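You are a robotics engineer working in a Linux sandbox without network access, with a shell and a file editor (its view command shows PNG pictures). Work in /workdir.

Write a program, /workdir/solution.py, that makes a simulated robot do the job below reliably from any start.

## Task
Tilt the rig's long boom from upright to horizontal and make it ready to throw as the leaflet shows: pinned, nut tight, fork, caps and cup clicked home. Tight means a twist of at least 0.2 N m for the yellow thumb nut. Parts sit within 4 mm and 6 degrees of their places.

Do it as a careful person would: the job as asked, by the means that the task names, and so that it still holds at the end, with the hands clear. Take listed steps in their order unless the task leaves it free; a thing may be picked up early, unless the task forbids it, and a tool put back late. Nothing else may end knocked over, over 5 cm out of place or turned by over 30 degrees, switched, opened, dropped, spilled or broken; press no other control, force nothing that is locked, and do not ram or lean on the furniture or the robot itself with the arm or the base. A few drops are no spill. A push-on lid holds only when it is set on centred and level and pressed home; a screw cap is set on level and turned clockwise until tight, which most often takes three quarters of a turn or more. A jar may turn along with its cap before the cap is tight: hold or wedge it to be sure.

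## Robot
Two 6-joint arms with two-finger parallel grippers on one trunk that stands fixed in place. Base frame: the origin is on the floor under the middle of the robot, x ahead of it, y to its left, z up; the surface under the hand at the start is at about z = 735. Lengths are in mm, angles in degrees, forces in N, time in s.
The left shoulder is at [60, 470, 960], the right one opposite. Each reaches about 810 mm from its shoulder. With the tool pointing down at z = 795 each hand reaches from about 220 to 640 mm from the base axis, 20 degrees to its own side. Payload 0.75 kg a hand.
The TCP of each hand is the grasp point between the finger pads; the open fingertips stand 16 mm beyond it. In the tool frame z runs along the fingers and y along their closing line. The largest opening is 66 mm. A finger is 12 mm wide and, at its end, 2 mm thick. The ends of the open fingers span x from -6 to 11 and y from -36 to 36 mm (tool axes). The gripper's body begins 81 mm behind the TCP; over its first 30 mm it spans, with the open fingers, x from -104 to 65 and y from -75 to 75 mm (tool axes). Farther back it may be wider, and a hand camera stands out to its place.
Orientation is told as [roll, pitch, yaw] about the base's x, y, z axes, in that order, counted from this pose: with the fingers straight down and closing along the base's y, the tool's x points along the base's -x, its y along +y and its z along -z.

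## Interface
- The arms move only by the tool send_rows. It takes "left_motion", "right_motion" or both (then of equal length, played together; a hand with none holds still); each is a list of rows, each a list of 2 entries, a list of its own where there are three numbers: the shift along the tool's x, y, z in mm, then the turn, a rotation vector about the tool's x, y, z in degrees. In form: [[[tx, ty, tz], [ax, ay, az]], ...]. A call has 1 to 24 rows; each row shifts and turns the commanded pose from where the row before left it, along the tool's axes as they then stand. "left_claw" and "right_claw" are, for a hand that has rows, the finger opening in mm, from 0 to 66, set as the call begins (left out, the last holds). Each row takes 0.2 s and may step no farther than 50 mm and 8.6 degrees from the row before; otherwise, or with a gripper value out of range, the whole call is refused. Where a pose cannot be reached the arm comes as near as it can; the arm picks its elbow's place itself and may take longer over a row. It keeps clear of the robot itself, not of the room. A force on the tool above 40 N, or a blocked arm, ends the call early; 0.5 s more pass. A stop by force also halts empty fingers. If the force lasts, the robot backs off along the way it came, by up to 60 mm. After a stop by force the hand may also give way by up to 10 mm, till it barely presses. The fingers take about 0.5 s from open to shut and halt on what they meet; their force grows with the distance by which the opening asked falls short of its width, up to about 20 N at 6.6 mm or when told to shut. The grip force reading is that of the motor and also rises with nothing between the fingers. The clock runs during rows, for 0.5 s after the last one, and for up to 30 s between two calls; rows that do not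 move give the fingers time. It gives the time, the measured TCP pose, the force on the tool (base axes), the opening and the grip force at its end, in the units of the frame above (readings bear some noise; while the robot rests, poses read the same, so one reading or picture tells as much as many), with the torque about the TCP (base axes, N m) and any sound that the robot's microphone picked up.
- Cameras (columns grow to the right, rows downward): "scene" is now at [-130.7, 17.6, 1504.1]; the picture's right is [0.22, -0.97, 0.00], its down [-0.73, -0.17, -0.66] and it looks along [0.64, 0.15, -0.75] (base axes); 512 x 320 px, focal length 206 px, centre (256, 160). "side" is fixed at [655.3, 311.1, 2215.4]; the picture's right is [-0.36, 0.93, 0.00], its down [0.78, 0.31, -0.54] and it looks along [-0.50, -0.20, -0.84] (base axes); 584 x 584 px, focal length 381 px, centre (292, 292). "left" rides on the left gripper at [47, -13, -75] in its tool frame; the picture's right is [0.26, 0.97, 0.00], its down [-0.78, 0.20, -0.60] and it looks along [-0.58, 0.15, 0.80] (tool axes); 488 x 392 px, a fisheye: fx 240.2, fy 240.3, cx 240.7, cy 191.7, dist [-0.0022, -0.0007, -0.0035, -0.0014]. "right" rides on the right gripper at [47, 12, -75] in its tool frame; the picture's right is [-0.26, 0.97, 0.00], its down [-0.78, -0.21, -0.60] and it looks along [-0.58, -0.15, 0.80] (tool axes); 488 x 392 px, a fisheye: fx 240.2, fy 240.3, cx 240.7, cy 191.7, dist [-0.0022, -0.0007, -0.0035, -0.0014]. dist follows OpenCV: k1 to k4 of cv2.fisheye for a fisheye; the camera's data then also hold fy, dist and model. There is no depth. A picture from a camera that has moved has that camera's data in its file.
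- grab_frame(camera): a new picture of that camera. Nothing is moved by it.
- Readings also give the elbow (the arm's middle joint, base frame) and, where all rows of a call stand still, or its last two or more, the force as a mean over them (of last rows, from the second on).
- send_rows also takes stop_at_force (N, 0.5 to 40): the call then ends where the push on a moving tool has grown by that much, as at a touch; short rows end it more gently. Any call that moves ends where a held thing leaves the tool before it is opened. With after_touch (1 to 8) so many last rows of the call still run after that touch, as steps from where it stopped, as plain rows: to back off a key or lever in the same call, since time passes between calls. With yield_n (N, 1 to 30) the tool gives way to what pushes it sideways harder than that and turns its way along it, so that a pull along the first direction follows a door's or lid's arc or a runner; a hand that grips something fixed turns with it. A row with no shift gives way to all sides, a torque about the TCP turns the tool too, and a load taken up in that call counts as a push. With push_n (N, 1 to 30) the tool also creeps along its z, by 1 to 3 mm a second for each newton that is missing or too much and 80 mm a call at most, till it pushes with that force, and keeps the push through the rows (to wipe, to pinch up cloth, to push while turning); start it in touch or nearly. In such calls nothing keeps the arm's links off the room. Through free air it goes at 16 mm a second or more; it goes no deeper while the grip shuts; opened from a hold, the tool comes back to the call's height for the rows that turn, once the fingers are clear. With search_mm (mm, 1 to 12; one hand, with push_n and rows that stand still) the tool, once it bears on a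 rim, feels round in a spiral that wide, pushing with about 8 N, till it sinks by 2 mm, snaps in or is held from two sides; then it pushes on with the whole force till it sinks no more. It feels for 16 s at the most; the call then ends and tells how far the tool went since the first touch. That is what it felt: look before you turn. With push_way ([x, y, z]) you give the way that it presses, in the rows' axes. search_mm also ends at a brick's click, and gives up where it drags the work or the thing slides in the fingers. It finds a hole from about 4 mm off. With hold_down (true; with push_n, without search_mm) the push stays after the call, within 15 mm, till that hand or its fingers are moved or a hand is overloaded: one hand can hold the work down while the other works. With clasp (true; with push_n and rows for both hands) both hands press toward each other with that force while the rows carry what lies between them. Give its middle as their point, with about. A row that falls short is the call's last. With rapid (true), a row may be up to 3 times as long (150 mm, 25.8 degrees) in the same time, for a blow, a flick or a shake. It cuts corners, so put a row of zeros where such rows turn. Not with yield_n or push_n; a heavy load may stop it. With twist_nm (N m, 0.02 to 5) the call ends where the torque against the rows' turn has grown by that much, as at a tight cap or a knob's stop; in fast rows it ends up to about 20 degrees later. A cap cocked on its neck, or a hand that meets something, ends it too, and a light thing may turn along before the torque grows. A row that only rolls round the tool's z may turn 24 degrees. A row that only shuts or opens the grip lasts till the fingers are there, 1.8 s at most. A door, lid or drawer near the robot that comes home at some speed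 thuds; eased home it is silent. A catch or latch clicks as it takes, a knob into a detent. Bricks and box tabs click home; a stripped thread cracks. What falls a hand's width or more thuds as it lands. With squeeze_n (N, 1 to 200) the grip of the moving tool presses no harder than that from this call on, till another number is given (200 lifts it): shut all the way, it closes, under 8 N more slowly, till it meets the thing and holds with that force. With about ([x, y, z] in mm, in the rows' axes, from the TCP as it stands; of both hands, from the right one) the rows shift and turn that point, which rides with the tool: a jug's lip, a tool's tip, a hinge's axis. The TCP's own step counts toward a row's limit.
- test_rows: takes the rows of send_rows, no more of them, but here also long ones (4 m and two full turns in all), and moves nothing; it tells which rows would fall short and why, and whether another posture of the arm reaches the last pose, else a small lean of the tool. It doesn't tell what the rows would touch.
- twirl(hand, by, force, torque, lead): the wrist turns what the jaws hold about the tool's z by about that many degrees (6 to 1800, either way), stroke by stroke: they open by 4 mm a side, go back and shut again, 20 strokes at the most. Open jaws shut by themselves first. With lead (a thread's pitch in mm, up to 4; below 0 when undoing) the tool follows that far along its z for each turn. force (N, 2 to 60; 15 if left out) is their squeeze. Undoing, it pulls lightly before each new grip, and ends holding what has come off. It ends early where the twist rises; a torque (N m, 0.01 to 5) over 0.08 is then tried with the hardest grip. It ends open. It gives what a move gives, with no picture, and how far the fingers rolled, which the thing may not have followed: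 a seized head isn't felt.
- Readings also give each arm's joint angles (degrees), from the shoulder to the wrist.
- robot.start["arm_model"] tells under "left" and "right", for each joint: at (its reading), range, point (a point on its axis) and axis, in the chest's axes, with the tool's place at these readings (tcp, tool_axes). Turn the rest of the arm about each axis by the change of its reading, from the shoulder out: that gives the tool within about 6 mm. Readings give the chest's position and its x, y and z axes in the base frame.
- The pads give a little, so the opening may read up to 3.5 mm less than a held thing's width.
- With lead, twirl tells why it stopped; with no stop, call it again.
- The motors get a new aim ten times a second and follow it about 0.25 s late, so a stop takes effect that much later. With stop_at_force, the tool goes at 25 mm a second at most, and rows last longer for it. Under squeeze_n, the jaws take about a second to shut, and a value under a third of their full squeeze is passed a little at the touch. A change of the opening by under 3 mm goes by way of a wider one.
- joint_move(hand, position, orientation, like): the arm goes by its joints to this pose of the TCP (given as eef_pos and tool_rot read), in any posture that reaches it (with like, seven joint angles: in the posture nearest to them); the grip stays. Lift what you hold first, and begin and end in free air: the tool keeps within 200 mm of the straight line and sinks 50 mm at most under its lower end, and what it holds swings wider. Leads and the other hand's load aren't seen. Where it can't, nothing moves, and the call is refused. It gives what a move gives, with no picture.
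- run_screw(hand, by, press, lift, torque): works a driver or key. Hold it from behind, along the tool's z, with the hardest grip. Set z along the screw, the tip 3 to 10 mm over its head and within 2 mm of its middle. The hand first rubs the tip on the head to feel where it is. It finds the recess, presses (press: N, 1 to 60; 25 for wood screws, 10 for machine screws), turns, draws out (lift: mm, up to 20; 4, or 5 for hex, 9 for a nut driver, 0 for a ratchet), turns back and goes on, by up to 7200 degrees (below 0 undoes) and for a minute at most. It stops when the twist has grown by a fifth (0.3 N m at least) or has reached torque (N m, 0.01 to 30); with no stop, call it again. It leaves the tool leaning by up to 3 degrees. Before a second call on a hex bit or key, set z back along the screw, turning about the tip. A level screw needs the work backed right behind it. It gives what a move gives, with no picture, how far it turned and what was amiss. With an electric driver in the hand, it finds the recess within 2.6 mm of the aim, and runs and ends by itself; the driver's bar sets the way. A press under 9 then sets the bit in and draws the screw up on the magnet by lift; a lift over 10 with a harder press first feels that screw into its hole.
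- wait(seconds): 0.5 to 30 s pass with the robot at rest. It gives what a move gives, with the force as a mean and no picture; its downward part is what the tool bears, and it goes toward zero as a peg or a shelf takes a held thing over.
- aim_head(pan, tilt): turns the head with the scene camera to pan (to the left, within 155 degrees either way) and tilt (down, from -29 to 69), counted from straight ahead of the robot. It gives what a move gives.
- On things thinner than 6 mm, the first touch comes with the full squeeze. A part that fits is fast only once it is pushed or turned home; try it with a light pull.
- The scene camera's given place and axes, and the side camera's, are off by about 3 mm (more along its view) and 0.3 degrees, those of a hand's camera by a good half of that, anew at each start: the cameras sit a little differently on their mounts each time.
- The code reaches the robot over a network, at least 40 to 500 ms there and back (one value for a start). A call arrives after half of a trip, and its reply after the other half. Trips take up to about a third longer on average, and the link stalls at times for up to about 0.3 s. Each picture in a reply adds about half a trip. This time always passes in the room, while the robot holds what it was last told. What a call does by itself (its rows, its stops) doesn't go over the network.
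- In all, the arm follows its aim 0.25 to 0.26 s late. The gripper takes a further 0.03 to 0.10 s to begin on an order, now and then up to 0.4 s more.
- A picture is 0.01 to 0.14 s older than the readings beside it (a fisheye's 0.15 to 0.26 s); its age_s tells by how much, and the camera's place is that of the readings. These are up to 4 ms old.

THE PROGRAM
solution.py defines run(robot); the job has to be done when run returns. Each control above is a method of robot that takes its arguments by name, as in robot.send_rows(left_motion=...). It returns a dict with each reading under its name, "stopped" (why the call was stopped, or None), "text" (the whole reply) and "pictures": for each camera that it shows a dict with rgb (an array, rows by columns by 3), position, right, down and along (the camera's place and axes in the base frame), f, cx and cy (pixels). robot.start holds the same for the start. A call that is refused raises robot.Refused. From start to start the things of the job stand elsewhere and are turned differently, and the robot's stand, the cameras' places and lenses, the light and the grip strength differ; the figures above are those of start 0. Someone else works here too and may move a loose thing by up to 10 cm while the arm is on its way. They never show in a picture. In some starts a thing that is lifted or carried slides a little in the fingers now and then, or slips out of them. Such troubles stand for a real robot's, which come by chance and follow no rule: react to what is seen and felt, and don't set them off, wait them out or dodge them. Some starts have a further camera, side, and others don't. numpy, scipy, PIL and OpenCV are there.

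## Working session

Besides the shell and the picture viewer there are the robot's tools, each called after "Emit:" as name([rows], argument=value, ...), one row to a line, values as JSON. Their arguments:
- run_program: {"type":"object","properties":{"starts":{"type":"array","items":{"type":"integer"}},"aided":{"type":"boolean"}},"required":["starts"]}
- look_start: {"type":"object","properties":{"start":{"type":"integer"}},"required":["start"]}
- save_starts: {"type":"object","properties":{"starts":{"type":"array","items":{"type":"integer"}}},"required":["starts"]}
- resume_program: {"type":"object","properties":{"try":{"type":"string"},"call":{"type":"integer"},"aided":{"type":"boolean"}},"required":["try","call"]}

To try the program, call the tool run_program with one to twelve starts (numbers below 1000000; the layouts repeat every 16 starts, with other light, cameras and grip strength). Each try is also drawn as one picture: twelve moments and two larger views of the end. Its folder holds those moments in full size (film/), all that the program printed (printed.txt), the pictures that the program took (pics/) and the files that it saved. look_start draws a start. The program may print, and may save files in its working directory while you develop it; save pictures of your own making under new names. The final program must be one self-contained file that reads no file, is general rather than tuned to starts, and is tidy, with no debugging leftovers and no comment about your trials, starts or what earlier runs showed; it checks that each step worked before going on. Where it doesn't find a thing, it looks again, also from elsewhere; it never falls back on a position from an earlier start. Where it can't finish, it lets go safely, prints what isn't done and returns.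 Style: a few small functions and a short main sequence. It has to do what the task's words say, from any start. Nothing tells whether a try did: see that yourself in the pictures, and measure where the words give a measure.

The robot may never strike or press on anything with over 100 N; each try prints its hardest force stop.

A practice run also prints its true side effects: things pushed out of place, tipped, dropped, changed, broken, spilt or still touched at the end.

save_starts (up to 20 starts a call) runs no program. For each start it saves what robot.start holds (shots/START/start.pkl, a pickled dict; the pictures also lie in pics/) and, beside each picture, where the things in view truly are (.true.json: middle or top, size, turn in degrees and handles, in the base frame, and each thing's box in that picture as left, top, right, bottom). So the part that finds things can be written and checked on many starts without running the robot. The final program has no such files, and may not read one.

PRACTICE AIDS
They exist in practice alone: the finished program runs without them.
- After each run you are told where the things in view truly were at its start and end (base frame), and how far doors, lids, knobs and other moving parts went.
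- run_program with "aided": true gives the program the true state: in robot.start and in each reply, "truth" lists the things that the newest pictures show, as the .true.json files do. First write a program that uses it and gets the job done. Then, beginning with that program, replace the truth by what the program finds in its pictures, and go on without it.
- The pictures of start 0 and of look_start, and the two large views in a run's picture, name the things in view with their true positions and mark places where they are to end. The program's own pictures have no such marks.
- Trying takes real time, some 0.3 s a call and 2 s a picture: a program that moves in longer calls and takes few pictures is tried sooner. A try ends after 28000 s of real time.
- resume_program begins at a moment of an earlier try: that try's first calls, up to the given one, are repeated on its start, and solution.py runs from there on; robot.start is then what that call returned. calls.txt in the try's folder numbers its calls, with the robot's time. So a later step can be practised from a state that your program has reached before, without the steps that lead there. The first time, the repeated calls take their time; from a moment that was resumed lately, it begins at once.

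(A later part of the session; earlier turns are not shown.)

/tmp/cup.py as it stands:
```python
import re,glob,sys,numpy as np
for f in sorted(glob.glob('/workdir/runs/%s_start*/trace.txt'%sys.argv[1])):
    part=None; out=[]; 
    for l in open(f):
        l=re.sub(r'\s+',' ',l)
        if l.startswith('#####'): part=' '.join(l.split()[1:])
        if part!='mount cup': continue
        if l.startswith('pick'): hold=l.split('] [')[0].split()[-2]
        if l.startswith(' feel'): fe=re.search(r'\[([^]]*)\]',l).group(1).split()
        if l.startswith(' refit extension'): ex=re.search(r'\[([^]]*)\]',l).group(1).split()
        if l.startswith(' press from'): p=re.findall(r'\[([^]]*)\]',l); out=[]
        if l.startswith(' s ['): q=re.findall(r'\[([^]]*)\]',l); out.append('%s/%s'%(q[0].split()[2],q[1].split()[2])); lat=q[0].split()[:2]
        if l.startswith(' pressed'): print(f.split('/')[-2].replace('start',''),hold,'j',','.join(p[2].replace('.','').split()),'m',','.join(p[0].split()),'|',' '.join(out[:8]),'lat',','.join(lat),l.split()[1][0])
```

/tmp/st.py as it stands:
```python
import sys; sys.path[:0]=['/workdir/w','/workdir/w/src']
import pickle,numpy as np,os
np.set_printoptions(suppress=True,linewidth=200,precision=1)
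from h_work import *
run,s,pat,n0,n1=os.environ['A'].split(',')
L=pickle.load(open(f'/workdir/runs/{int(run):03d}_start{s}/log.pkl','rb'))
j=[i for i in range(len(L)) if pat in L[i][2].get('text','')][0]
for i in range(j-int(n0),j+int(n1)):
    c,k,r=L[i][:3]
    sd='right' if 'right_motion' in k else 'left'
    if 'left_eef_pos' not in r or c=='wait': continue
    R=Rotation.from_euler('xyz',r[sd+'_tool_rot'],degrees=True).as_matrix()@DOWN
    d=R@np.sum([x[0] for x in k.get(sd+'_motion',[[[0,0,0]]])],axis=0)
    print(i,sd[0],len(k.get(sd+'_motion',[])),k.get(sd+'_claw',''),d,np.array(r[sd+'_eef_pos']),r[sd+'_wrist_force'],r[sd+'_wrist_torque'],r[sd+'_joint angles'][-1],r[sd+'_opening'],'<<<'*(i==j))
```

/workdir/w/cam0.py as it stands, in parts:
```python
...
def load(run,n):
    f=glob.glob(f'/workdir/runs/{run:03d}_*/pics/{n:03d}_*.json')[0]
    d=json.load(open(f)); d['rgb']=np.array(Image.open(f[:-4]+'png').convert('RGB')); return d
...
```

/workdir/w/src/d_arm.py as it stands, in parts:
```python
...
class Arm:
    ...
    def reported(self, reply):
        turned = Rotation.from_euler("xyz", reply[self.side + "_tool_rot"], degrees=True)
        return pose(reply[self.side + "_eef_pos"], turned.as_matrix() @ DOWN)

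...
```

```bash
cd /workdir; cat w/wrapper.py; cat w/tr.sh; python /tmp/cup.py '03[134]'
```

```text
import sys; sys.path[:0]=['/workdir/w','/workdir/w/src']
from hook import *
import h_work as S
standard(S)
def run(robot):
    robot=Log(robot)
    try: S.run(robot)
    finally: robot.save(); say('cpu %.0f'%time.process_time())
#!/bin/bash
# tr.sh RUN START [from-pattern] : compact trace
f=$(printf "/workdir/runs/%03d_start%s/trace.txt" $1 $2)
sed -n "/${3:-.}/,/${4:-ZZZZ}/p" $f | grep -v '^ locate' | awk '/> reach_for/{skip=1} /< reach_for/{skip=0} !skip' | sed 's/ dq \[[^]]*\] \[[^]]*\]//; s/  */ /g; s/^ n \[[^]]*\] / n/' | awk '/^ [ns] ?\[/{printf "%s", $0; p=1; next} {if(p)print ""; p=0; print}' | grep -v '^> \|^< grip\|^< let_go\|^< line_up' | cut -c1-${W:-400}
031_41 -150. j 34,31,86,23,34,138 m 0.,-0.2,-6.3 | -1.2/2 -2.3/5 -3.6/8 -4.6/8 -5.4/11 -8./13 lat -3.,-0.2 T
031_44 -150. j 23,25,98,30,37,124 m -0.7,-0.1,-6.8 | -0.7/5 -1.4/5 -2.6/8 -4./11 -8./11 lat -2.2,-0.3 T
031_45 -150. j 26,19,108,32,34,121 m -0.6,-0.,-6.5 | -0.7/3 -1.6/6 -2./8 -3.3/9 -4.4/12 -8.2/13 lat -2.3,-0.8 T
031_47 -165. j 43,40,65,-13,63,-129 m -0.2,-0.1,-5.3 | -0.7/4 -1.6/5 -2.6/8 -2.9/9 -3.4/8 -5.5/10 -7.8/13 lat -3.,-0.2 T
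031_51 -165. j 53,42,62,-19,66,-127 m 0.1,0.5,-6.9 | -2.7/8 -3.9/8 -4.9/8 -8.7/9 lat -2.5,-0.2 T
031_55 -150. j 29,28,92,28,36,128 m -1.,0.,-6.7 | -0.8/5 -1.4/6 -2.4/7 -3.5/8 -4.6/12 -8./13 lat -3.6,-0.2 T
031_56 -165. j 43,27,89,-15,53,-132 m -0.1,-0.4,-6. | -1.4/5 -2.4/7 -2.9/8 -4./9 -4.5/11 -7.3/10 lat -3.2,-0.2 T
031_58 -150. j 31,40,70,20,45,141 m -0.1,-0.1,-6.6 | -1.1/4 -3.7/4 -4.9/11 -6.4/9 -9.5/12 lat -3.1,-0.8 T
031_59 -150. j 38,41,70,22,46,129 m -0.6,0.,-6. | -1.6/3 -2.2/7 -3.5/7 -4.4/11 -5.4/10 -8.5/11 lat -2.6,-0.5 T
031_68 -150. j 27,40,69,28,80,62 m 0.,-0.,-6.5 | -2./6 -3.3/9 -4.8/10 -8.2/10 lat -0.2,-0.3 T
031_70 -150. j 25,26,95,22,39,129 m -0.8,-0.7,-6.8 | -0.2/6 -0.6/10 -0.8/11 -0.9/11 -1.1/14 -1.2/14 -1.4/16 -1.5/20 lat -2.,-1.5 F
031_70 -150. j 25,25,96,21,39,131 m -0.4,-0.6,-6.3 | -1.1/5 -1.3/8 -2./7 -2.5/8 -3.6/10 -4.1/11 -4.3/12 -6.6/10 lat -1.3,-0. T
033_100 -150. j 26,42,67,29,82,62 m 0.5,0.3,-6.2 | -1.5/5 -3.1/9 -5./12 -8.8/12 lat 0.3,-0.4 T
033_101 -150. j 31,41,69,21,45,138 m -1.,0.2,-6.5 | -1.7/5 -2.6/6 -2.9/7 -4.9/10 -5.7/11 -8.8/15 -11.6/16 lat -3.7,-1.3 T
033_105 -150. j 34,31,86,23,35,138 m 0.1,0.1,-6.3 | -0.9/5 -2.9/5 -3.6/9 -4.1/9 -4.7/12 -8.5/12 lat -3.2,-0.9 T
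033_109 -150. j 25,18,109,35,33,117 m -0.4,-0.2,-6.1 | -0.5/5 -0.7/7 -1.5/8 -1.9/9 -3./9 -7.1/10 lat -2.4,-0.5 T
033_86 -150. j 24,25,97,27,38,124 m -0.4,0.2,-6. | -0.4/5 -1./7 -1.7/8 -2.2/8 -3.1/11 -6.7/9 lat -3.1,0.3 T
033_92 -150. j 23,25,96,28,39,125 m -0.5,-0.1,-6.3 | -1./5 -2.1/7 -3.3/6 -4.1/11 -7.2/11 lat -2.8,-0.1 T
033_93 -150. j 26,19,108,30,35,122 m -0.6,-0.,-5.8 | -0.3/6 -0.8/7 -1./7 -1.9/9 -3./11 -6.9/12 lat -2.1,-0.3 T
033_95 -165. j 43,40,65,-12,63,-129 m -0.1,-0.4,-6.8 | -1./5 -1.8/6 -3.3/9 -4.1/10 -5.3/10 -9.1/14 lat -2.6,-0.1 T
033_96 -150. j 22,25,97,31,38,126 m -0.1,0.1,-5.5 | -0.5/5 -0.9/7 -1.5/9 -2.8/8 -3.8/10 -7.3/12 lat -2.4,-0.5 T
033_97 -150. j 24,26,96,26,39,121 m 0.9,-0.2,-6.2 | -1.1/5 -1.6/8 -3./8 -3.8/11 -7.4/9 lat -2.5,-0.2 T
033_98 -135. j 22,32,91,57,31,104 m 0.6,-0.8,-5.7 | -0.8/6 -2.3/8 -3.2/9 -6.6/10 lat -2.1,0.3 T
033_99 -165. j 52,42,61,-19,67,-126 m -0.6,1.7,-5.1 | -0.6/7 -0.9/8 -0.9/9 -3./8 -5./11 -8.8/10 lat -5.2,1.1 T
034_102 -150. j 25,25,97,25,38,127 m -0.6,-0.4,-6.9 | -0.6/8 -0.7/10 -0.9/12 -1./12 -1.4/14 -1.5/16 -4.9/12 -7.9/15 lat -3.9,-0. T
034_103 -150. j 29,28,92,27,37,129 m 0.1,-0.,-6.4 | -0.4/3 -1.4/6 -2.2/6 -3.5/8 -4.6/11 -7.5/14 -9./16 lat -2.,-1.1 T
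034_104 -165. j 43,28,88,-15,54,-132 m -0.5,-0.1,-6.4 | -1.1/6 -1.4/6 -2.2/7 -3.5/10 -4.4/12 -8.7/13 lat -3.1,-0.3 T
034_106 -150. j 31,39,71,22,43,140 m -0.3,-0.4,-6.6 | -1.5/5 -2./7 -3./8 -4./7 -5.5/11 -9.2/12 lat -2.7,-0.6 T
034_107 -150. j 38,41,69,19,48,132 m 0.6,-0.2,-6.7 | -2./4 -3./8 -5.7/8 -6./9 -7.7/9 lat -1.1,-0.2 T
034_108 -150. j 23,25,96,28,39,125 m -0.6,-0.2,-6.5 | -1./4 -1.5/7 -2.5/7 -3.9/10 -7.8/10 lat -2.7,-0.1 T
034_109 -150. j 26,19,108,32,34,120 m 0.2,-0.2,-6.2 | -0.5/4 -0.9/7 -1.8/8 -2.3/9 -3.2/10 -7./10 lat -2.8,-0.5 T
034_110 -150. j 34,32,85,21,37,139 m 0.4,0.1,-6.5 | -1.1/6 -1.5/10 -1.7/10 -1.9/14 -2.4/15 -3./15 -3.9/18 -10.1/17 lat -11.3,-17. F
034_110 -135. j 28,33,90,56,36,91 m 0.9,-0.7,-6.6 | -1.6/5 -2.6/7 -4.1/8 -6.1/12 -10./14 lat -2.8,-0.6 T
034_114 -135. j 22,32,90,55,32,106 m -0.2,0.2,-6.8 | -0.8/6 -1.3/9 -1.8/12 -1.9/13 -3./15 -3.3/17 -3.5/20 -9./22 lat -1.8,-5. F
034_114 -135. j 18,45,67,48,62,90 m 0.6,-0.7,-6.7 | -2.6/7 -3.9/8 -7.7/10 lat -2.4,0.3 T
034_38 -150. j 24,27,94,25,41,125 m 0.3,0.5,-6. | -1./4 -2.1/6 -2.4/8 -3.3/10 -6.9/11 lat -3.2,0. T
034_93 -150. j 26,19,108,32,34,120 m 0.3,-0.7,-6.3 | -0.9/6 -1.3/7 -1.7/10 -3.7/11 -6.6/9 lat -3.1,-0. T
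034_98 -135. j 18,44,69,51,61,89 m 0.7,0.1,-6.8 | -0.8/9 -1.4/13 -1.5/15 -1.7/16 -2./18 -2.8/25 -3.8/26 -11.5/21 lat -8.7,-17. F
034_98 -150. j 25,36,77,25,45,135 m 0.4,-0.2,-6. | -0.7/4 -2.2/8 -2.7/8 -3.5/8 -8./8 lat -3.,0.2 T
```

```bash
cd /workdir/w; A='34,102,heard: pop,22,4' python - < /tmp/st.py; diff /tmp/src_032/h_work.py src/h_work.py; diff /tmp/src_032/d_arm.py src/d_arm.py
```

```text
750 l 2  [ 1.   1.9 -0.5] [509.5 145.4 908.8] [2.4, -1.1, 3.5] [0.15, 0.14, -0.06] 98.9 24.9 
751 l 2  [ 0.7 -0.2 -1.5] [509.6 145.4 906.8] [0.3, 0.3, 2.6] [0.14, 0.15, -0.07] 98.9 24.9 
752 l 2  [ 0.1 -1.  -1.4] [509.5 145.3 904.6] [-7.4, 3.1, 0.9] [0.08, 0.06, -0.01] 98.9 24.9 
753 l 2  [-0.2 -0.1 -2.2] [509.8 145.  903.6] [5.6, -2.6, 7.8] [0.21, 0.4, -0.08] 99.0 24.9 
754 l 3  [ 0.3 -0.8 12. ] [509.7 145.  903.8] [2.2, -1.6, 0.0] [0.1, 0.05, 0.0] 99.0 24.9 
755 l 4 36.9 [0. 0. 0.] [509.6 145.  903.9] [1.6, -1.0, -0.3] [0.0, -0.07, 0.03] 99.0 36.6 
756 l 11  [ 4.8 12.7 54. ] [512.3 158.3 944.6] [1.4, -0.4, -4.6] [-0.1, -0.09, 0.04] 99.5 36.6 
760 l 12 42.0 [ -1.8 -16.3 -39.6] [506.7 141.9 931.1] [1.5, 0.1, 2.6] [0.06, 0.19, -0.03] 149.8 41.6 
761 l 0  [0. 0. 0.] [506.6 141.8 929.8] [-8.0, 5.6, -1.4] [-0.1, -0.03, -0.04] 149.9 41.6 
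764 l 5  [ -0.4   0.4 -15.1] [506.5 141.9 917.7] [2.9, -1.6, 2.6] [0.08, 0.2, -0.03] 149.9 41.6 
765 l 4  [ 0.4 -0.5 -8.9] [506.9 141.5 908.3] [2.2, -2.9, 3.4] [0.05, 0.2, -0.01] 149.9 41.6 
766 l 2  [ 0.1 -0.1 -4.2] [507.2 141.  903.4] [3.2, -1.9, 4.2] [0.02, 0.18, -0.01] 149.9 41.6 
767 l 2  [-0.1 -0.  -1.5] [506.8 141.1 902. ] [3.1, -2.1, 2.4] [0.06, 0.21, -0.06] 149.9 41.6 
768 l 5 0.0 [0. 0. 0.] [507.  141.5 901.3] [1.1, -0.4, 5.7] [0.03, 0.07, 0.0] 149.9 24.1 
769 l 2  [ 0.9 -0.1 -1.5] [507.  141.5 901.3] [3.5, -0.6, 7.7] [0.11, 0.2, 0.02] 149.9 24.1 
770 l 2  [0. 0. 0.] [507.1 141.6 901.3] [-4.7, 3.8, 4.3] [0.01, 0.0, 0.07] 147.2 24.1 
771 l 2  [0. 0. 0.] [507.3 141.5 901.3] [-9.9, 7.0, 3.0] [-0.01, -0.16, 0.05] 144.2 24.1 
772 l 19  [0. 0. 0.] [510.2 140.1 898.3] [3.7, -1.3, -0.5] [-0.33, -0.01, 0.04] 1.4 24.1 <<<
773 l 19  [0. 0. 0.] [506.1 143.1 894.9] [-8.0, 7.3, 4.6] [-0.2, -0.19, 0.11] -149.7 24.2 
774 l 4 42.0 [0. 0. 0.] [507.3 142.  895.5] [-10.6, 8.0, -1.3] [0.03, -0.1, 0.02] -150.1 42.6 
775 l 9  [ 2.7 -1.3 47.1] [506.7 142.3 919.5] [-1.1, 0.2, -5.3] [-0.13, -0.15, -0.02] -150.0 42.6 
212c212
<     """Find in the last picture whether the boom is tilted as far as believed, and if not, how far."""
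---
>     """Find in the last picture how far the boom is tilted. If it has swung up though pinned, fork and pin are out of place."""
221a222,223
>         for part in world.parts[:2] if world.parts[1].fixed and tilt > 20 else ():
>             part.lose(tumbled=True)
224a227,230
> def check_boom(world):
>     sight_boom(world, inspect(world, carry(world.rig.pose, world.rig.shape.points[::12] * [1, 1, 0] + 100 * Z), world.arms))
> 
> 
266c272
<         arm.glide(tool, nose, way, [(length + 1.5, 0.45, 3), (length - 1.5, 0.6, 1.5)], 6)
---
>         arm.glide(tool, nose, way, [(length + 1.5, 0.45, 3), (length - 1.5, 0.6, 1.5)], 6, length - 2)
271c277
<     if arm.glide(tool, nose, way, [(length + 1.5, 0.45, 3), (length - 3.5, 0.6, 1.5)]):
---
>     if arm.glide(tool, nose, way, [(length + 1.5, 0.45, 3), (length - 3.5, 0.6, 1.5)], 7, length - 2):
277c283
<     return arm.miss(tool, nose) @ way < (2.8 if part.name in ("fork", "pin", "extension", "disc") else 1.5)
---
>     return arm.miss(tool, nose) @ way < (2.8 if part.name == "pin" else 3.7)
407a414,415
>     if any(arm.pops for arm in world.arms):
>         check_boom(world)
431c439
<     sight_boom(world, inspect(world, carry(world.rig.pose, world.rig.shape.points[::12] * [1, 1, 0] + 100 * Z), world.arms))
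---
>     check_boom(world)
455c463
<             arm.relax(3 * way)
---
>             arm.glide(moved(arm.tool(), 1.5 * way), PADS[:3, 3], way, [(0, 3, 1.5)], 3.5)
458,461c466,469
<                 arm.send(np.linspace(arm.command, np.r_[arm.command[:5], 150], 38), twist_nm=0.35)
<                 arm.glide(moved(arm.tool(), way * (arm.miss(tool, PADS[:3, 3]) @ way)), PADS[:3, 3], way, [(1.5, 3, 2)], 4)
<         arm.adrift = True
<         let_go(arm, 16, 25)
---
>                 arm.stroke()
>                 arm.glide(moved(arm.tool(), way * (arm.miss(tool, PADS[:3, 3]) @ way)), PADS[:3, 3], way, [(0.5, 3, 2)], 4)
>         arm.send([arm.command] * 4, claw=42)
>         arm.withdraw(-25 * way)
267c267
<     def glide(self, T, point, way, stages, most=7.0):
---
>     def glide(self, T, point, way, stages, most=7.0, guided=-np.inf):
270a271
>         On the last stretch, as long as guided, a hole or a peg leads the way, and to steer against it would prise at the rig.
277c278,279
<                 off, free = np.linalg.norm(aside), slack < max(most - 1, 6) and self.borne() < max(most - 2.5, 4.5)
---
>                 off = np.linalg.norm(aside)
>                 free = miss @ way > guided and slack < max(most - 1, 6) and self.borne() < max(most - 2.5, 4.5)
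306,307c308,309
<     def relax(self, force=(0, 0, 0)):
<         """Stop pushing on what the tool touches, or push with only this force."""
---
>     def relax(self):
>         """Stop pushing on what the tool touches."""
309c311
<         aim = self.a + self.lead(self.a, force)
---
>         aim = self.a + self.lead(self.a)
321a324,327
>     def torque(self):
>         """How hard the held thing resists the wrist's turn, in N m."""
>         return -np.dot(self.reply[self.side + "_wrist_torque"], self.tool()[:3, 2])
> 
323c329
<         """Wind the wrist on in small steps for as long as the held thing resists. Returns the greatest twist, in N m."""
---
>         """Wind the wrist on in small steps for as long as the held thing resists. Returns the greatest twist."""
327c333
<             twists.append(-np.dot(self.reply[self.side + "_wrist_torque"], self.tool()[:3, 2]))
---
>             twists.append(self.torque())
328a335,342
> 
>     def stroke(self):
>         """Turn the wrist to the end of its travel, or till the held thing resists."""
>         self.adrift = True
>         for half in np.split(np.linspace(self.command, np.r_[self.command[:5], 150], 38), 2):
>             self.send(half, twist_nm=0.35)
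>             if self.torque() > 0.2:
>                 return
```

```bash
cd /workdir/w; cat > /tmp/nut.py <<'EOF'
import sys; sys.path[:0]=['/workdir/w','/workdir/w/src']
import pickle,numpy as np,os,glob
np.set_printoptions(suppress=True,linewidth=220,precision=1)
for f in sorted(glob.glob('/workdir/runs/%s_start*/log.pkl'%os.environ['A'])):
    L=pickle.load(open(f,'rb'))
    out=[]
    for i,(c,k,r) in enumerate(x[:3] for x in L):
        if k.get('left_claw')==0.0 and 'left_opening' in r and 22<r['left_opening']<27 and abs(r['left_joint angles'][-1]-150)<1.5:
            seq=[r]
            j=i+1
            while j<len(L) and L[j][1].get('left_claw') is None and 'left_motion' in L[j][1]: seq.append(L[j][2]); j+=1
            tw=[n+1 for n in range(j-i-1) if 'twist_nm' in L[i+1+n][1]]
            z=[s['left_eef_pos'][2] for s in seq]; F=[s['left_wrist_force'][2] for s in seq]
            if tw: out.append('%.0f:%+.1f%+.1f/%.0f,%.0f,%.0f'%(z[0]-890,z[tw[0]-1]-z[0],z[tw[-1]]-z[0],F[0],F[1],F[tw[-1]]))
    print(f.split('/')[-2].replace('start',''),len(out),' '.join(out[:6]))
EOF
A='03[134]' python - < /tmp/nut.py
```

```text
031_33 0 
031_41 8 9:+0.2-1.0/1,-2,2 10:+0.0-1.2/2,1,5 10:+0.2-0.7/10,6,-1 10:+0.0-1.0/8,-1,3 9:-0.1-1.0/9,-2,1 8:+0.0-0.9/4,-1,3
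031_44 8 12:-0.3-1.0/-0,7,2 11:+0.1-1.0/5,8,1 11:-0.1-0.9/0,8,0 11:+0.0-0.9/6,2,-0 10:+0.2-0.9/8,-0,5 10:+0.2-0.4/6,-7,-6
031_45 8 9:-0.1-1.1/0,2,5 8:-0.3-0.8/2,6,-0 8:+0.1-0.4/5,3,2 8:+0.2-0.9/1,1,5 8:-0.2-0.7/4,6,4 8:-0.1-1.0/5,1,6
031_47 8 8:-0.1-0.8/3,-2,-3 10:+0.1-0.5/6,-4,-3 9:-0.1-0.4/0,-7,-6 10:-0.1-0.9/7,0,-2 10:-0.3-1.5/6,0,2 10:-0.2-1.0/2,-3,-1
031_51 8 11:+0.0-0.6/-1,-0,4 11:+0.2-0.8/9,3,-0 11:+0.1-0.9/4,4,1 10:+0.1-0.7/8,4,4 11:+0.2-0.6/7,4,-1 10:+0.1-0.4/7,5,0
031_55 8 9:+0.7-0.7/6,-3,1 9:+0.1-1.1/3,2,5 9:+0.2-0.9/10,2,4 10:+0.1-0.6/2,-2,-5 10:+0.3-0.7/4,-5,-1 7:+0.5-0.4/5,2,-0
031_56 9 10:+0.6+0.1/8,-2,3 10:+0.1-0.6/6,0,-1 10:+0.1-0.8/1,-2,1 10:+0.2-0.6/8,-2,0 10:+0.1-0.7/5,-0,4 8:+0.3-0.7/10,-3,4
031_58 8 10:+0.2-0.9/9,7,0 12:+0.0-0.8/10,8,0 12:+0.0-1.0/-1,-1,3 12:-0.1-0.7/4,-1,-7 12:+0.0-1.1/2,-2,4 10:+0.1-0.6/5,6,-5
031_59 8 8:+0.1-1.3/6,3,4 11:-0.2-1.2/0,3,2 9:+0.1-0.9/3,-0,2 10:+0.0-1.3/3,-2,4 8:+0.0-0.8/1,-0,3 9:+0.2-0.8/9,0,7
031_68 8 12:+0.2-0.5/7,-0,1 11:+0.1-0.6/5,1,-1 12:+0.1-0.3/5,0,2 13:+0.2-0.7/9,1,-1 13:+0.2-0.6/8,0,5 12:+0.3-0.3/10,-2,0
031_70 8 10:+0.0-0.2/4,-5,-1 10:+0.2-0.8/4,-2,4 10:+0.1-0.7/0,4,-2 12:+0.2-0.5/6,-2,-1 10:+0.4-0.8/9,5,2 12:-0.1-1.2/2,6,-2
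033_100 8 11:+0.0-0.6/9,3,1 11:-0.1-0.7/2,2,2 12:+0.0-0.5/8,3,0 12:+0.0-0.7/-0,-0,-0 12:+0.2-0.4/8,-0,2 10:+0.2+0.2/9,-1,-2
033_101 8 8:+0.3-0.7/2,-4,-2 12:-0.3-1.4/-0,0,3 11:-0.2-1.1/0,2,-0 10:+0.1-0.9/6,1,5 5:+0.1-0.2/1,0,3 12:-0.2-0.9/0,-0,0
033_105 8 8:+0.0-0.9/2,3,3 9:+0.0-0.8/10,4,1 10:+0.0-1.0/6,3,4 10:+0.0-1.1/5,-0,4 8:-0.1-1.0/0,1,2 11:-0.1-1.1/4,3,-1
033_109 0 
033_86 8 10:+0.3-0.8/10,1,1 11:+0.0-0.7/6,-6,-1 12:+0.0-1.2/-1,6,3 8:+0.0-0.7/5,-2,2 11:-0.1-0.8/-0,6,-0 10:+0.1-0.8/1,6,1
033_92 9 10:+2.2+3.0/8,4,2 12:+0.1-0.8/2,7,-2 9:+0.4-0.9/11,7,7 10:+0.1-0.2/6,-1,1 12:+0.2-0.6/7,-6,6 12:-0.1-1.2/1,2,3
033_93 0 
033_95 8 9:+0.1-0.3/5,-2,-2 8:+0.1-1.2/5,-3,2 9:+0.4-0.4/6,-5,0 8:+0.1-0.7/7,-0,1 7:-0.1-1.2/4,1,6 10:-0.2-0.9/-0,-2,3
033_96 8 13:+0.0-0.3/2,2,1 13:+0.1-0.5/5,-2,2 11:+0.1-1.0/0,-0,0 12:+0.0-0.7/3,2,0 12:+0.1-1.0/5,-2,6 11:+0.0-1.0/5,2,3
033_97 8 11:+0.0-0.5/2,1,-1 10:+0.2-0.6/8,-0,-7 11:+0.0-0.7/3,-2,-2 12:+0.4-1.0/3,-7,3 10:+0.0-0.9/5,2,-2 12:+0.2-1.0/11,3,-0
033_98 1 10:+1.8+1.9/9,-5,-0
033_99 8 10:-0.1-0.7/5,0,1 10:+0.2-0.6/7,2,-3 10:+0.0-1.0/3,0,6 10:+0.1-1.0/6,3,2 10:+0.1-0.6/4,1,-0 10:+0.0-0.9/5,0,-1
034_102 1 11:+0.0-6.4/6,8,5
034_103 8 9:+0.1-1.1/7,12,8 10:+0.0-1.4/3,5,8 7:-0.3-1.4/6,9,9 10:+0.0-0.7/1,4,5 10:+0.0-1.0/9,12,8 10:-0.1-1.0/10,7,7
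034_104 8 10:-0.2-1.2/5,9,3 11:-0.1-1.4/3,5,6 10:-0.1-1.4/3,4,3 11:+0.1-1.2/4,5,7 11:-0.1-1.5/1,4,7 10:-0.2-1.3/5,9,8
034_106 8 12:-0.4-2.0/1,-0,4 10:+0.0+0.0/2,4,-0 12:+0.0-0.9/5,8,6 10:-0.4-1.6/-0,0,7 11:+0.0-1.1/10,13,8 11:-0.1-1.0/12,12,-0
034_107 8 11:-0.7-1.5/3,3,8 11:-0.2-1.5/6,12,6 11:-0.2-1.3/7,10,5 12:-0.1-1.4/8,12,10 12:-0.1-1.4/4,4,13 12:-0.5-1.3/1,1,12
034_108 8 10:-0.2-1.3/6,6,7 12:-0.3-1.8/1,3,14 12:-0.5-1.0/6,8,2 7:-0.2-0.6/-1,1,1 9:-0.1-0.8/9,10,4 12:-0.1-1.5/2,3,10
034_109 8 8:+0.0-1.1/7,6,12 10:-0.2-1.5/0,2,13 9:-0.1-1.4/2,1,10 9:-0.1-1.1/5,6,6 9:-0.3-1.6/0,2,11 8:+0.2-1.0/6,8,7
034_110 8 10:-0.1-1.4/8,10,9 10:-0.1-1.5/5,13,10 10:-0.3-1.4/6,8,8 11:-0.1-1.5/6,9,13 11:-0.1-1.1/4,6,4 10:-0.3-1.5/4,8,10
034_114 8 7:+0.3-0.9/7,4,0 5:+0.2-0.6/8,2,6 10:-0.1-0.1/-1,0,-3 9:+0.0-1.0/0,4,3 10:+0.0-0.6/3,3,4 10:-0.3-1.4/-1,4,5
034_38 8 10:-0.2-1.3/0,5,11 9:-0.2-1.4/1,3,7 9:+0.0-1.5/6,5,8 12:+0.1-1.0/8,12,1 12:+0.0-1.1/9,5,2 12:-0.4-1.0/4,9,3
034_93 8 9:+0.1-1.1/11,12,8 10:-0.2-1.0/1,3,5 10:-0.3-1.1/1,4,9 8:+0.0-1.0/7,10,6 8:-0.1-1.3/5,7,8 10:+0.0-1.3/6,7,9
034_98 8 9:+0.1-1.5/1,-0,11 8:+0.0+0.3/1,2,-2 10:-0.2+0.3/-0,-0,-6 8:-0.7-0.4/0,2,-0 9:+0.1-1.4/5,4,7 12:-1.2-1.0/-0,1,0
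```

```bash
cd /workdir/w; cat > /tmp/gr.py <<'EOF'
import sys; sys.path[:0]=['/workdir/w','/workdir/w/src']
import pickle,numpy as np,os,glob
from h_work import *
np.set_printoptions(suppress=True,linewidth=220,precision=1)
rows=[]
for f in sorted(glob.glob('/workdir/runs/%s_start*/log.pkl'%os.environ['A'])):
    L=pickle.load(open(f,'rb'))
    for i,(c,k,r) in enumerate(x[:3] for x in L):
        for sd in ('left','right'):
            if k.get(sd+'_claw')==0.0 and sd+'_opening' in r and sd+'_opening' in L[i-1][2]:
                p=L[i-1][2]
                R=Rotation.from_euler('xyz',r[sd+'_tool_rot'],degrees=True).as_matrix()@DOWN
                rows.append((p[sd+'_wrist_force'][2],np.linalg.norm(r[sd+'_wrist_force']),f.split('/')[-2],i,sd,r[sd+'_eef_pos'][2],round(np.degrees(np.arccos(-R[2,2]))),p[sd+'_opening'],r[sd+'_opening'],r[sd+'_wrist_force'],r['stopped'],np.subtract(r[sd+'_eef_pos'],p[sd+'_eef_pos'])))
b=np.array([r[0] for r in rows]); print(len(b),np.percentile(b,[5,25,50,75,90,95,99]))
for r in sorted(rows,key=lambda r:-r[0])[:14]: print(*r)
print()
for r in sorted(rows,key=lambda r:-r[1])[:10]: print(*r)
EOF
A='03[134]' python - < /tmp/gr.py | cut -c1-230
```

```text
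861 [-0.4  1.9  2.8  3.7  5.   6.9 10. ]
15.6 15.251557297535225 031_start41 99 right 824.5 60 53.1 31.2 [-4.3, -5.4, 13.6] None [0.4 3.  0.3]
14.2 13.747363383572866 031_start47 75 right 827.2 60 53.0 31.3 [0.7, -6.1, 12.3] None [0.3 2.2 0.4]
13.4 6.1400325732035 031_start59 411 left 752.2 31 35.4 20.8 [-5.2, 2.1, 2.5] stopped in row 1 (left hand): the force on the tool passed its limit at 52 N (the readings are from after the stop); the commanded pose is now the measu
12.3 11.691877522451216 031_start45 618 left 751.7 16 65.4 49.3 [-4.5, 3.8, 10.1] None [-0.4 -1.5 -0.1]
11.5 14.55403724057349 031_start44 451 left 751.3 14 66.1 48.1 [1.7, 2.7, 14.2] None [-0.6  1.5 -0.7]
11.4 12.192210628101861 031_start68 630 left 752.0 15 65.7 49.0 [3.8, -1.4, 11.5] None [ 0.3 -1.1 -0.1]
11.0 13.25631924781536 031_start59 572 left 752.3 16 65.7 49.1 [1.7, -3.0, 12.8] None [-0.5 -1.7 -0.3]
10.5 2.7 034_start107 372 left 752.5 31 35.5 18.2 [-2.5, 1.0, 0.2] stopped in row 1 (left hand): the force on the tool passed its limit at 52 N (the readings are from after the stop); the commanded pose is now the measured one [-5
10.1 10.60990103629624 031_start59 359 left 751.4 31 34.7 14.0 [-3.9, 3.0, 9.4] None [ 0.2 -0.4  0. ]
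9.9 12.561050911448453 031_start45 569 left 749.2 15 65.9 49.5 [1.7, 3.3, 12.0] None [ 0.5  1.4 -0.4]
9.7 9.324162160752032 033_start86 350 right 751.4 31 35.0 13.8 [3.7, 1.0, 8.5] None [-0.2  0.1  0. ]
9.5 9.35681569766125 031_start47 442 left 754.2 19 65.3 49.6 [4.5, -1.3, 8.1] None [ 0.6 -1.3 -0.4]
9.5 12.863125592172377 033_start100 500 left 751.9 15 65.1 49.3 [-5.2, 3.9, 11.1] None [ 1.  -2.  -0.2]
9.0 8.93420393767682 033_start99 583 left 750.5 14 65.3 49.3 [1.3, -6.2, 6.3] None [ 0.4  0.  -0.2]

3.2 18.940960904874917 031_start68 389 right 799.7 60 34.0 16.9 [-9.4, -15.6, 5.2] None [ 0.4  0.7 -0.1]
2.0 18.65288181488319 034_start98 946 left 897.6 2 41.7 24.9 [16.1, -9.4, 0.6] None [-0.1 -0.1  0.1]
1.0 18.260887163552596 034_start114 933 left 900.5 2 41.7 24.5 [15.9, -8.9, 1.2] None [ 0.1  0.1 -0.1]
3.9 17.963852593472257 034_start114 406 right 751.6 43 65.7 45.1 [-8.7, -14.9, 5.0] None [0.6 0.4 0.2]
1.3 17.781169815284933 034_start114 889 left 900.4 2 41.7 24.7 [15.4, -8.5, 2.6] None [ 0.1  0.3 -0.1]
0.3 17.73527558286028 034_start114 976 left 899.7 2 42.5 25.0 [15.1, -9.3, -0.2] None [ 0.5  0.1 -0.9]
4.9 17.424982065987905 031_start68 456 right 799.7 60 33.5 16.7 [-8.3, -14.3, 5.5] None [ 0.3  0.1 -0.3]
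1.9 17.229625648864225 034_start114 954 left 899.4 2 42.3 24.4 [15.1, -8.1, 1.8] None [0.4 0.5 0.2]
1.7 16.32452143249535 034_start114 912 left 900.1 2 41.3 24.6 [-13.8, 8.7, -0.6] None [ 0.2 -1.  -0.3]
4.2 16.22898641320523 033_start92 410 left 844.5 79 51.8 36.3 [-8.1, 12.9, 5.6] None [ 0.2 -0.3 -0.5]
```

```bash
cd /workdir/w; cat hook.py | sed -n 1,200p
```

```text
"debug hooks: wrap functions of the src modules"
import sys,time,pickle,copy,os,re,traceback
sys.path[:0]=['/workdir/w','/workdir/w/src']
import numpy as np, cv2
from dev import Log
MODS=[]
def wrap(name,after=None,before=None):
    mods=[m for n,m in sys.modules.items() if re.match(r'[a-z]_[a-z]+$',n) and hasattr(m,name) and '/w/src' in getattr(m,'__file__','')]
    f=getattr(mods[0],name)
    def g(*a,**k):
        t=time.time(); c=before(*a,**k) if before else None
        r=f(*a,**k)
        if after: after(r,time.time()-t,c,*a,**k)
        return r
    for m in mods: setattr(m,name,g)
OUT=[None]
def say(*a):
    if OUT[0] is None: OUT[0]=open('trace.txt','a')
    print(*a,file=OUT[0],flush=True)
N=[0]; WORLD=[None]
def overlay(world,arm,tag='',view=None):
    import f_see as S
    from mod1 import draw
    from PIL import Image
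    v=view or arm.view; B=S.inv(v.pose); N[0]+=1; f=v.fingers
    items=[(t.shape,B@t.pose,[(o.shape,B@o.pose,-.3) for o in world.known([t,world.stand])]) for t in world.known([world.stand])]
    im=(255*(np.clip(v.rgb,0,255)/255)**.8).astype(np.uint8); im=cv2.resize(im,None,fx=2,fy=2,interpolation=cv2.INTER_CUBIC)
    def dots(sh,T,bl,col):
        for u in S.Trace(v,sh,T,bl,0).pixels: cv2.circle(im,tuple(np.round(((u+.5)*2-.5)*8).astype(int)),5,col,-1,cv2.LINE_AA,3)
    for sh,T,bl in items: dots(sh,T,bl,(0,255,0))
    if arm and arm.held:
        v.fingers=f[:1]; dots(arm.held.shape,S.inv(arm.lens())@arm.in_hand,[],(0,255,255)); v.fingers=f
    Image.fromarray(im[::-1,::-1] if v.dist is not None else im).save(f'o{N[0]:03d}.jpg',quality=88); return N[0]
import h_work as _S
ARMK=('error','doubt','way','trim','load','a','command','mount','in_hand','gripped','sightings','opening','adrift','hold','snaps','pops')
def checkpoint(name,world,extra=None,quiet=False):
    R=world.arms[0].robot; n=len(R.log)-1+R.__dict__.get('offset',0)
    st=dict(things=[(t.pose,t.fixed,t.merit) for t in world.things],tumbled=[t.tumbled for t in world.things],tilt=world.tilt,zone=world.zone,call=n,extra=extra,
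            arms=[({k:getattr(a,k,None) for k in ARMK},world.things.index(a.held) if a.held else None) for a in world.arms])
    pickle.dump(st,open(f'cp_{name}.pkl','wb'))
    if not quiet: say('== checkpoint',name,'call',n)
def start_no(): return int(re.search(r'start(\d+)',os.getcwd()).group(1))
def restore(robot,run,start,name):
    st=pickle.load(open(f'/workdir/runs/{run:03d}_start{start}/cp_{name}.pkl','rb'))
    class R: Refused=Exception
    R.start=pickle.load(open(f'/workdir/shots/{start%16}/start.pkl','rb'))
    W=_S.World([_S.Arm(R,x) for x in ('left','right')])
    for t,(p,f,m) in zip(W.things,st['things']): t.pose,t.fixed,t.merit=p,f,m
    for t,x in zip(W.things,st.get('tumbled',())): t.tumbled=x
    W.tilt,W.zone=st['tilt'],st['zone']
    for a,(d,h) in zip(W.arms,st['arms']):
        a.__dict__.update(d); a.trim=a.trim if len(a.trim)==2 else a.trim[:0:-1]; a.robot=robot; a.held=None if h is None else W.things[h]
    if robot is not None: robot.offset=st['call']
    return W,st['extra']
def wrap_method(cls,name,after=None,before=None):
    f=getattr(cls,name)
    def g(*a,**k):
        t=time.time(); c=before(*a,**k) if before else None
        r=f(*a,**k)
        if after: after(r,time.time()-t,c,*a,**k)
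        return r
    setattr(cls,name,g)
def notes(text): return [l for l in text.split('\n') if l and not l.startswith(('t:','left_','right_','chest','head','stops so far','left joints','right joints'))]
def standard(S):
    S.print=lambda *a: (say('!!!',*a),print(*a))
    from sv import true_parts
    def looked(r,dt,c,world,arm,parts=(),afresh=None):
        tp=true_parts(start_no(),world); WORLD[0]=world
        say('look',arm.side,overlay(world,arm) if not arm.held else '','%.1fs'%dt,arm.a.round(),' '.join('%s%s %.2f:%.0f'%(p.name[:3],'*'*(p in r),p.merit,min([np.linalg.norm(p.middle()-q) for n,q,y in tp if n==p.name]+[999])) for p in parts if p.pose is not None))
    wrap('look',looked)
    wrap('locate',lambda r,dt,c,world,arm: checkpoint('v%d'%(N[0]+1),world,(arm.side,len(arm.robot.log)-1),True))
    wrap('locate',lambda r,dt,c,world,arm: say(' locate %.0f'%r,S.untwist(S.inv(c)@arm.view.pose).round(1),'tilt %.2f'%world.tilt),lambda world,arm:arm.view.pose.copy())
    wrap('feel',lambda r,dt,c,arm: say(' feel',overlay(WORLD[0],arm),S.untwist(S.inv(S.PADS)@arm.in_hand@S.inv(arm.gripped)@S.PADS).round(1),'%.0f/%.0f'%r[0][:2],'%.0f/%.0f'%max(x[:2] for x in r[1]),'SLID'*(arm.in_hand is not r[0][2])))
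    wrap('refit',lambda r,dt,c,world,arm,part,T,*a: say(' refit',part.name,S.untwist(S.inv(T)@r[0]).round(1),'%.2f %.2f %.0f'%r[1:]))
    wrap('pick',None,lambda world,arm,part,hold,tool: say('pick',part.name,arm.side,S.untwist(part.holds[0][hold]).round(),arm.angles(tool).round()))
    wrap('relay',lambda r,dt,c,world,part,*a: say('relay',part.name,'%.1f'%r[0],'%.0fs'%dt))
    def followed(r,dt,c,arm,path,step=40,*a,**k):
        T=arm.tool(path[-1]); rp=arm.reply
        say('   mv',(T[:3,3]-c[:3,3]).round(1),'miss',arm.miss(T,(4,0,12)).round(1),'dq',np.array2string(path[-1]-arm.a,precision=2),arm.way.astype(int),'F',rp[arm.side+'_wrist_force'],'o',arm.opening,*notes(arm.reply['text']))
    wrap_method(S.Arm,'follow',followed,lambda arm,*a,**k: arm.tool())
    G=[None]
    def glide0(arm,T,point,way,short,*a): G[0]=(T,point,way); say('  glide',short[0][0],arm.miss(T,point).round(1),'rot',S.untwist(S.inv(arm.tool())@T)[3:].round(1))
    wrap_method(S.Arm,'glide',lambda r,*a,**k: say('  glide ->',r),glide0)
    wrap_method(S.Arm,'nudge',lambda r,dt,c,arm,p,d,*a: say('    n',d.round(1),arm.miss(*G[0][:2]).round(1),'%.0f'%arm.borne(),*notes(arm.reply['text'])))
    PR=[None]
    def press0(arm,*a): PR[0]=arm.tool(); say('  press from',arm.miss(*G[0][:2]).round(1) if G[0] else '',arm.reply[arm.side+'_wrist_force'],arm.a.round(),arm.way); return arm.tool()[:3,3]
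    def press1(r,dt,c,arm,*a): PR[0]=None; say('   pressed',r,(arm.tool()[:3,3]-c).round(1),arm.reply[arm.side+'_wrist_force'],'o',arm.opening)
    wrap_method(S.Arm,'press',press1,press0)
    wrap_method(S.Arm,'send',lambda r,dt,c,arm,*a,**k: PR[0] is not None and say('    s',(-arm.miss(PR[0],(4,0,12))).round(1),np.round(arm.reply[arm.side+'_wrist_force']).astype(int),*notes(arm.reply['text'])))
    wrap_method(S.Arm,'relax',lambda r,dt,c,arm,*a: say('   relax',(arm.tool()[:3,3]-c).round(1),arm.reply[arm.side+'_wrist_force'],'o',arm.opening,*notes(arm.reply['text'])),lambda arm,*a:arm.tool()[:3,3])
    wrap_method(S.Arm,'seek',lambda r,dt,c,arm,*a: say('   seek',arm.miss(*G[0][:2]).round(1),'%.0fs'%(arm.reply['t']-c),arm.reply[arm.side+'_wrist_force'],*[l[:110] for l in notes(arm.reply['text'])]),lambda arm,*a: arm.reply['t'])
    wrap_method(S.Arm,'anchor',lambda r,dt,c,arm: say('   anchor',(arm.tool()[:3,3]-c).round(1),'REFUSED'*arm.adrift),lambda arm:arm.tool()[:3,3])
    def wrung(r,dt,c,arm):
        say('  wring %.2f'%r,'lag %.1f'%(arm.command-arm.a)[5],'j6 %.0f'%arm.a[5],'o',arm.opening,arm.reply[arm.side+'_wrist_force'],*notes(arm.reply['text']))
    wrap_method(S.Arm,'wring',wrung)
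    def called(r,dt,c,arm,control,**k):
        if 'heard' in arm.reply['text']: say('  HEARD',arm.side,[l for l in arm.reply['text'].split('\n') if l.startswith('heard')],k.get(arm.side+'_claw'),arm.opening)
        if arm.reply['stopped']: say('  STOP',arm.side,control,arm.a.round(),arm.reply[arm.side+'_wrist_force'],arm.reply[arm.side+'_wrist_torque'],arm.reply['stopped'][:130])
    wrap_method(S.Arm,'call',called)
    def tried(r,dt,c,world,step,*things):
        PR[0]=None
        if step is not S.bring_forward: checkpoint(step.__name__+''.join(str(world.parts.index(t)) for t in things),world,quiet=True)
        say('== end',r,'t %.0f'%max(a.reply['t'] for a in world.arms),'call',len(world.arms[0].robot.log)-1,'tilt %.1f'%world.tilt); world.arms[0].robot.save()
    wrap('attempt',tried,lambda world,step,*things: say('#####',step.__name__,*[t.name for t in things]))
    init=S.Trouble.__init__
    def troubled(self,*a): say('  TROUBLE',*a); init(self,*a)
    S.Trouble.__init__=troubled
    for n in ('reach_for','grip','line_up','lead_in','let_go','set_down','put_aside','pinch'):
        if hasattr(S,n): wrap(n,lambda r,dt,c,*a,n=n,**k: say('<',n,r if np.ndim(r)==0 else np.round(r,1) if np.ndim(r)==1 else '','%.0fs'%dt),lambda *a,n=n,**k: say('>',n))

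def revisit(run,start,n):
    "the world as it was just after locating picture n, and the arm"
    W,(side,i)=restore(None,run,start,f'v{n}'); arm=W.arms[side=='right']
    L=pickle.load(open(f'/workdir/runs/{run:03d}_start{start}/log.pkl','rb')); P=L[i][2]['pictures']
    if isinstance(P,str): P=pickle.load(open(f'/workdir/runs/{run:03d}_start{start}/{P}','rb'))
    arm.view=_S.View(P[side])
    for a in W.arms: a.aimed()
    return W,arm
```

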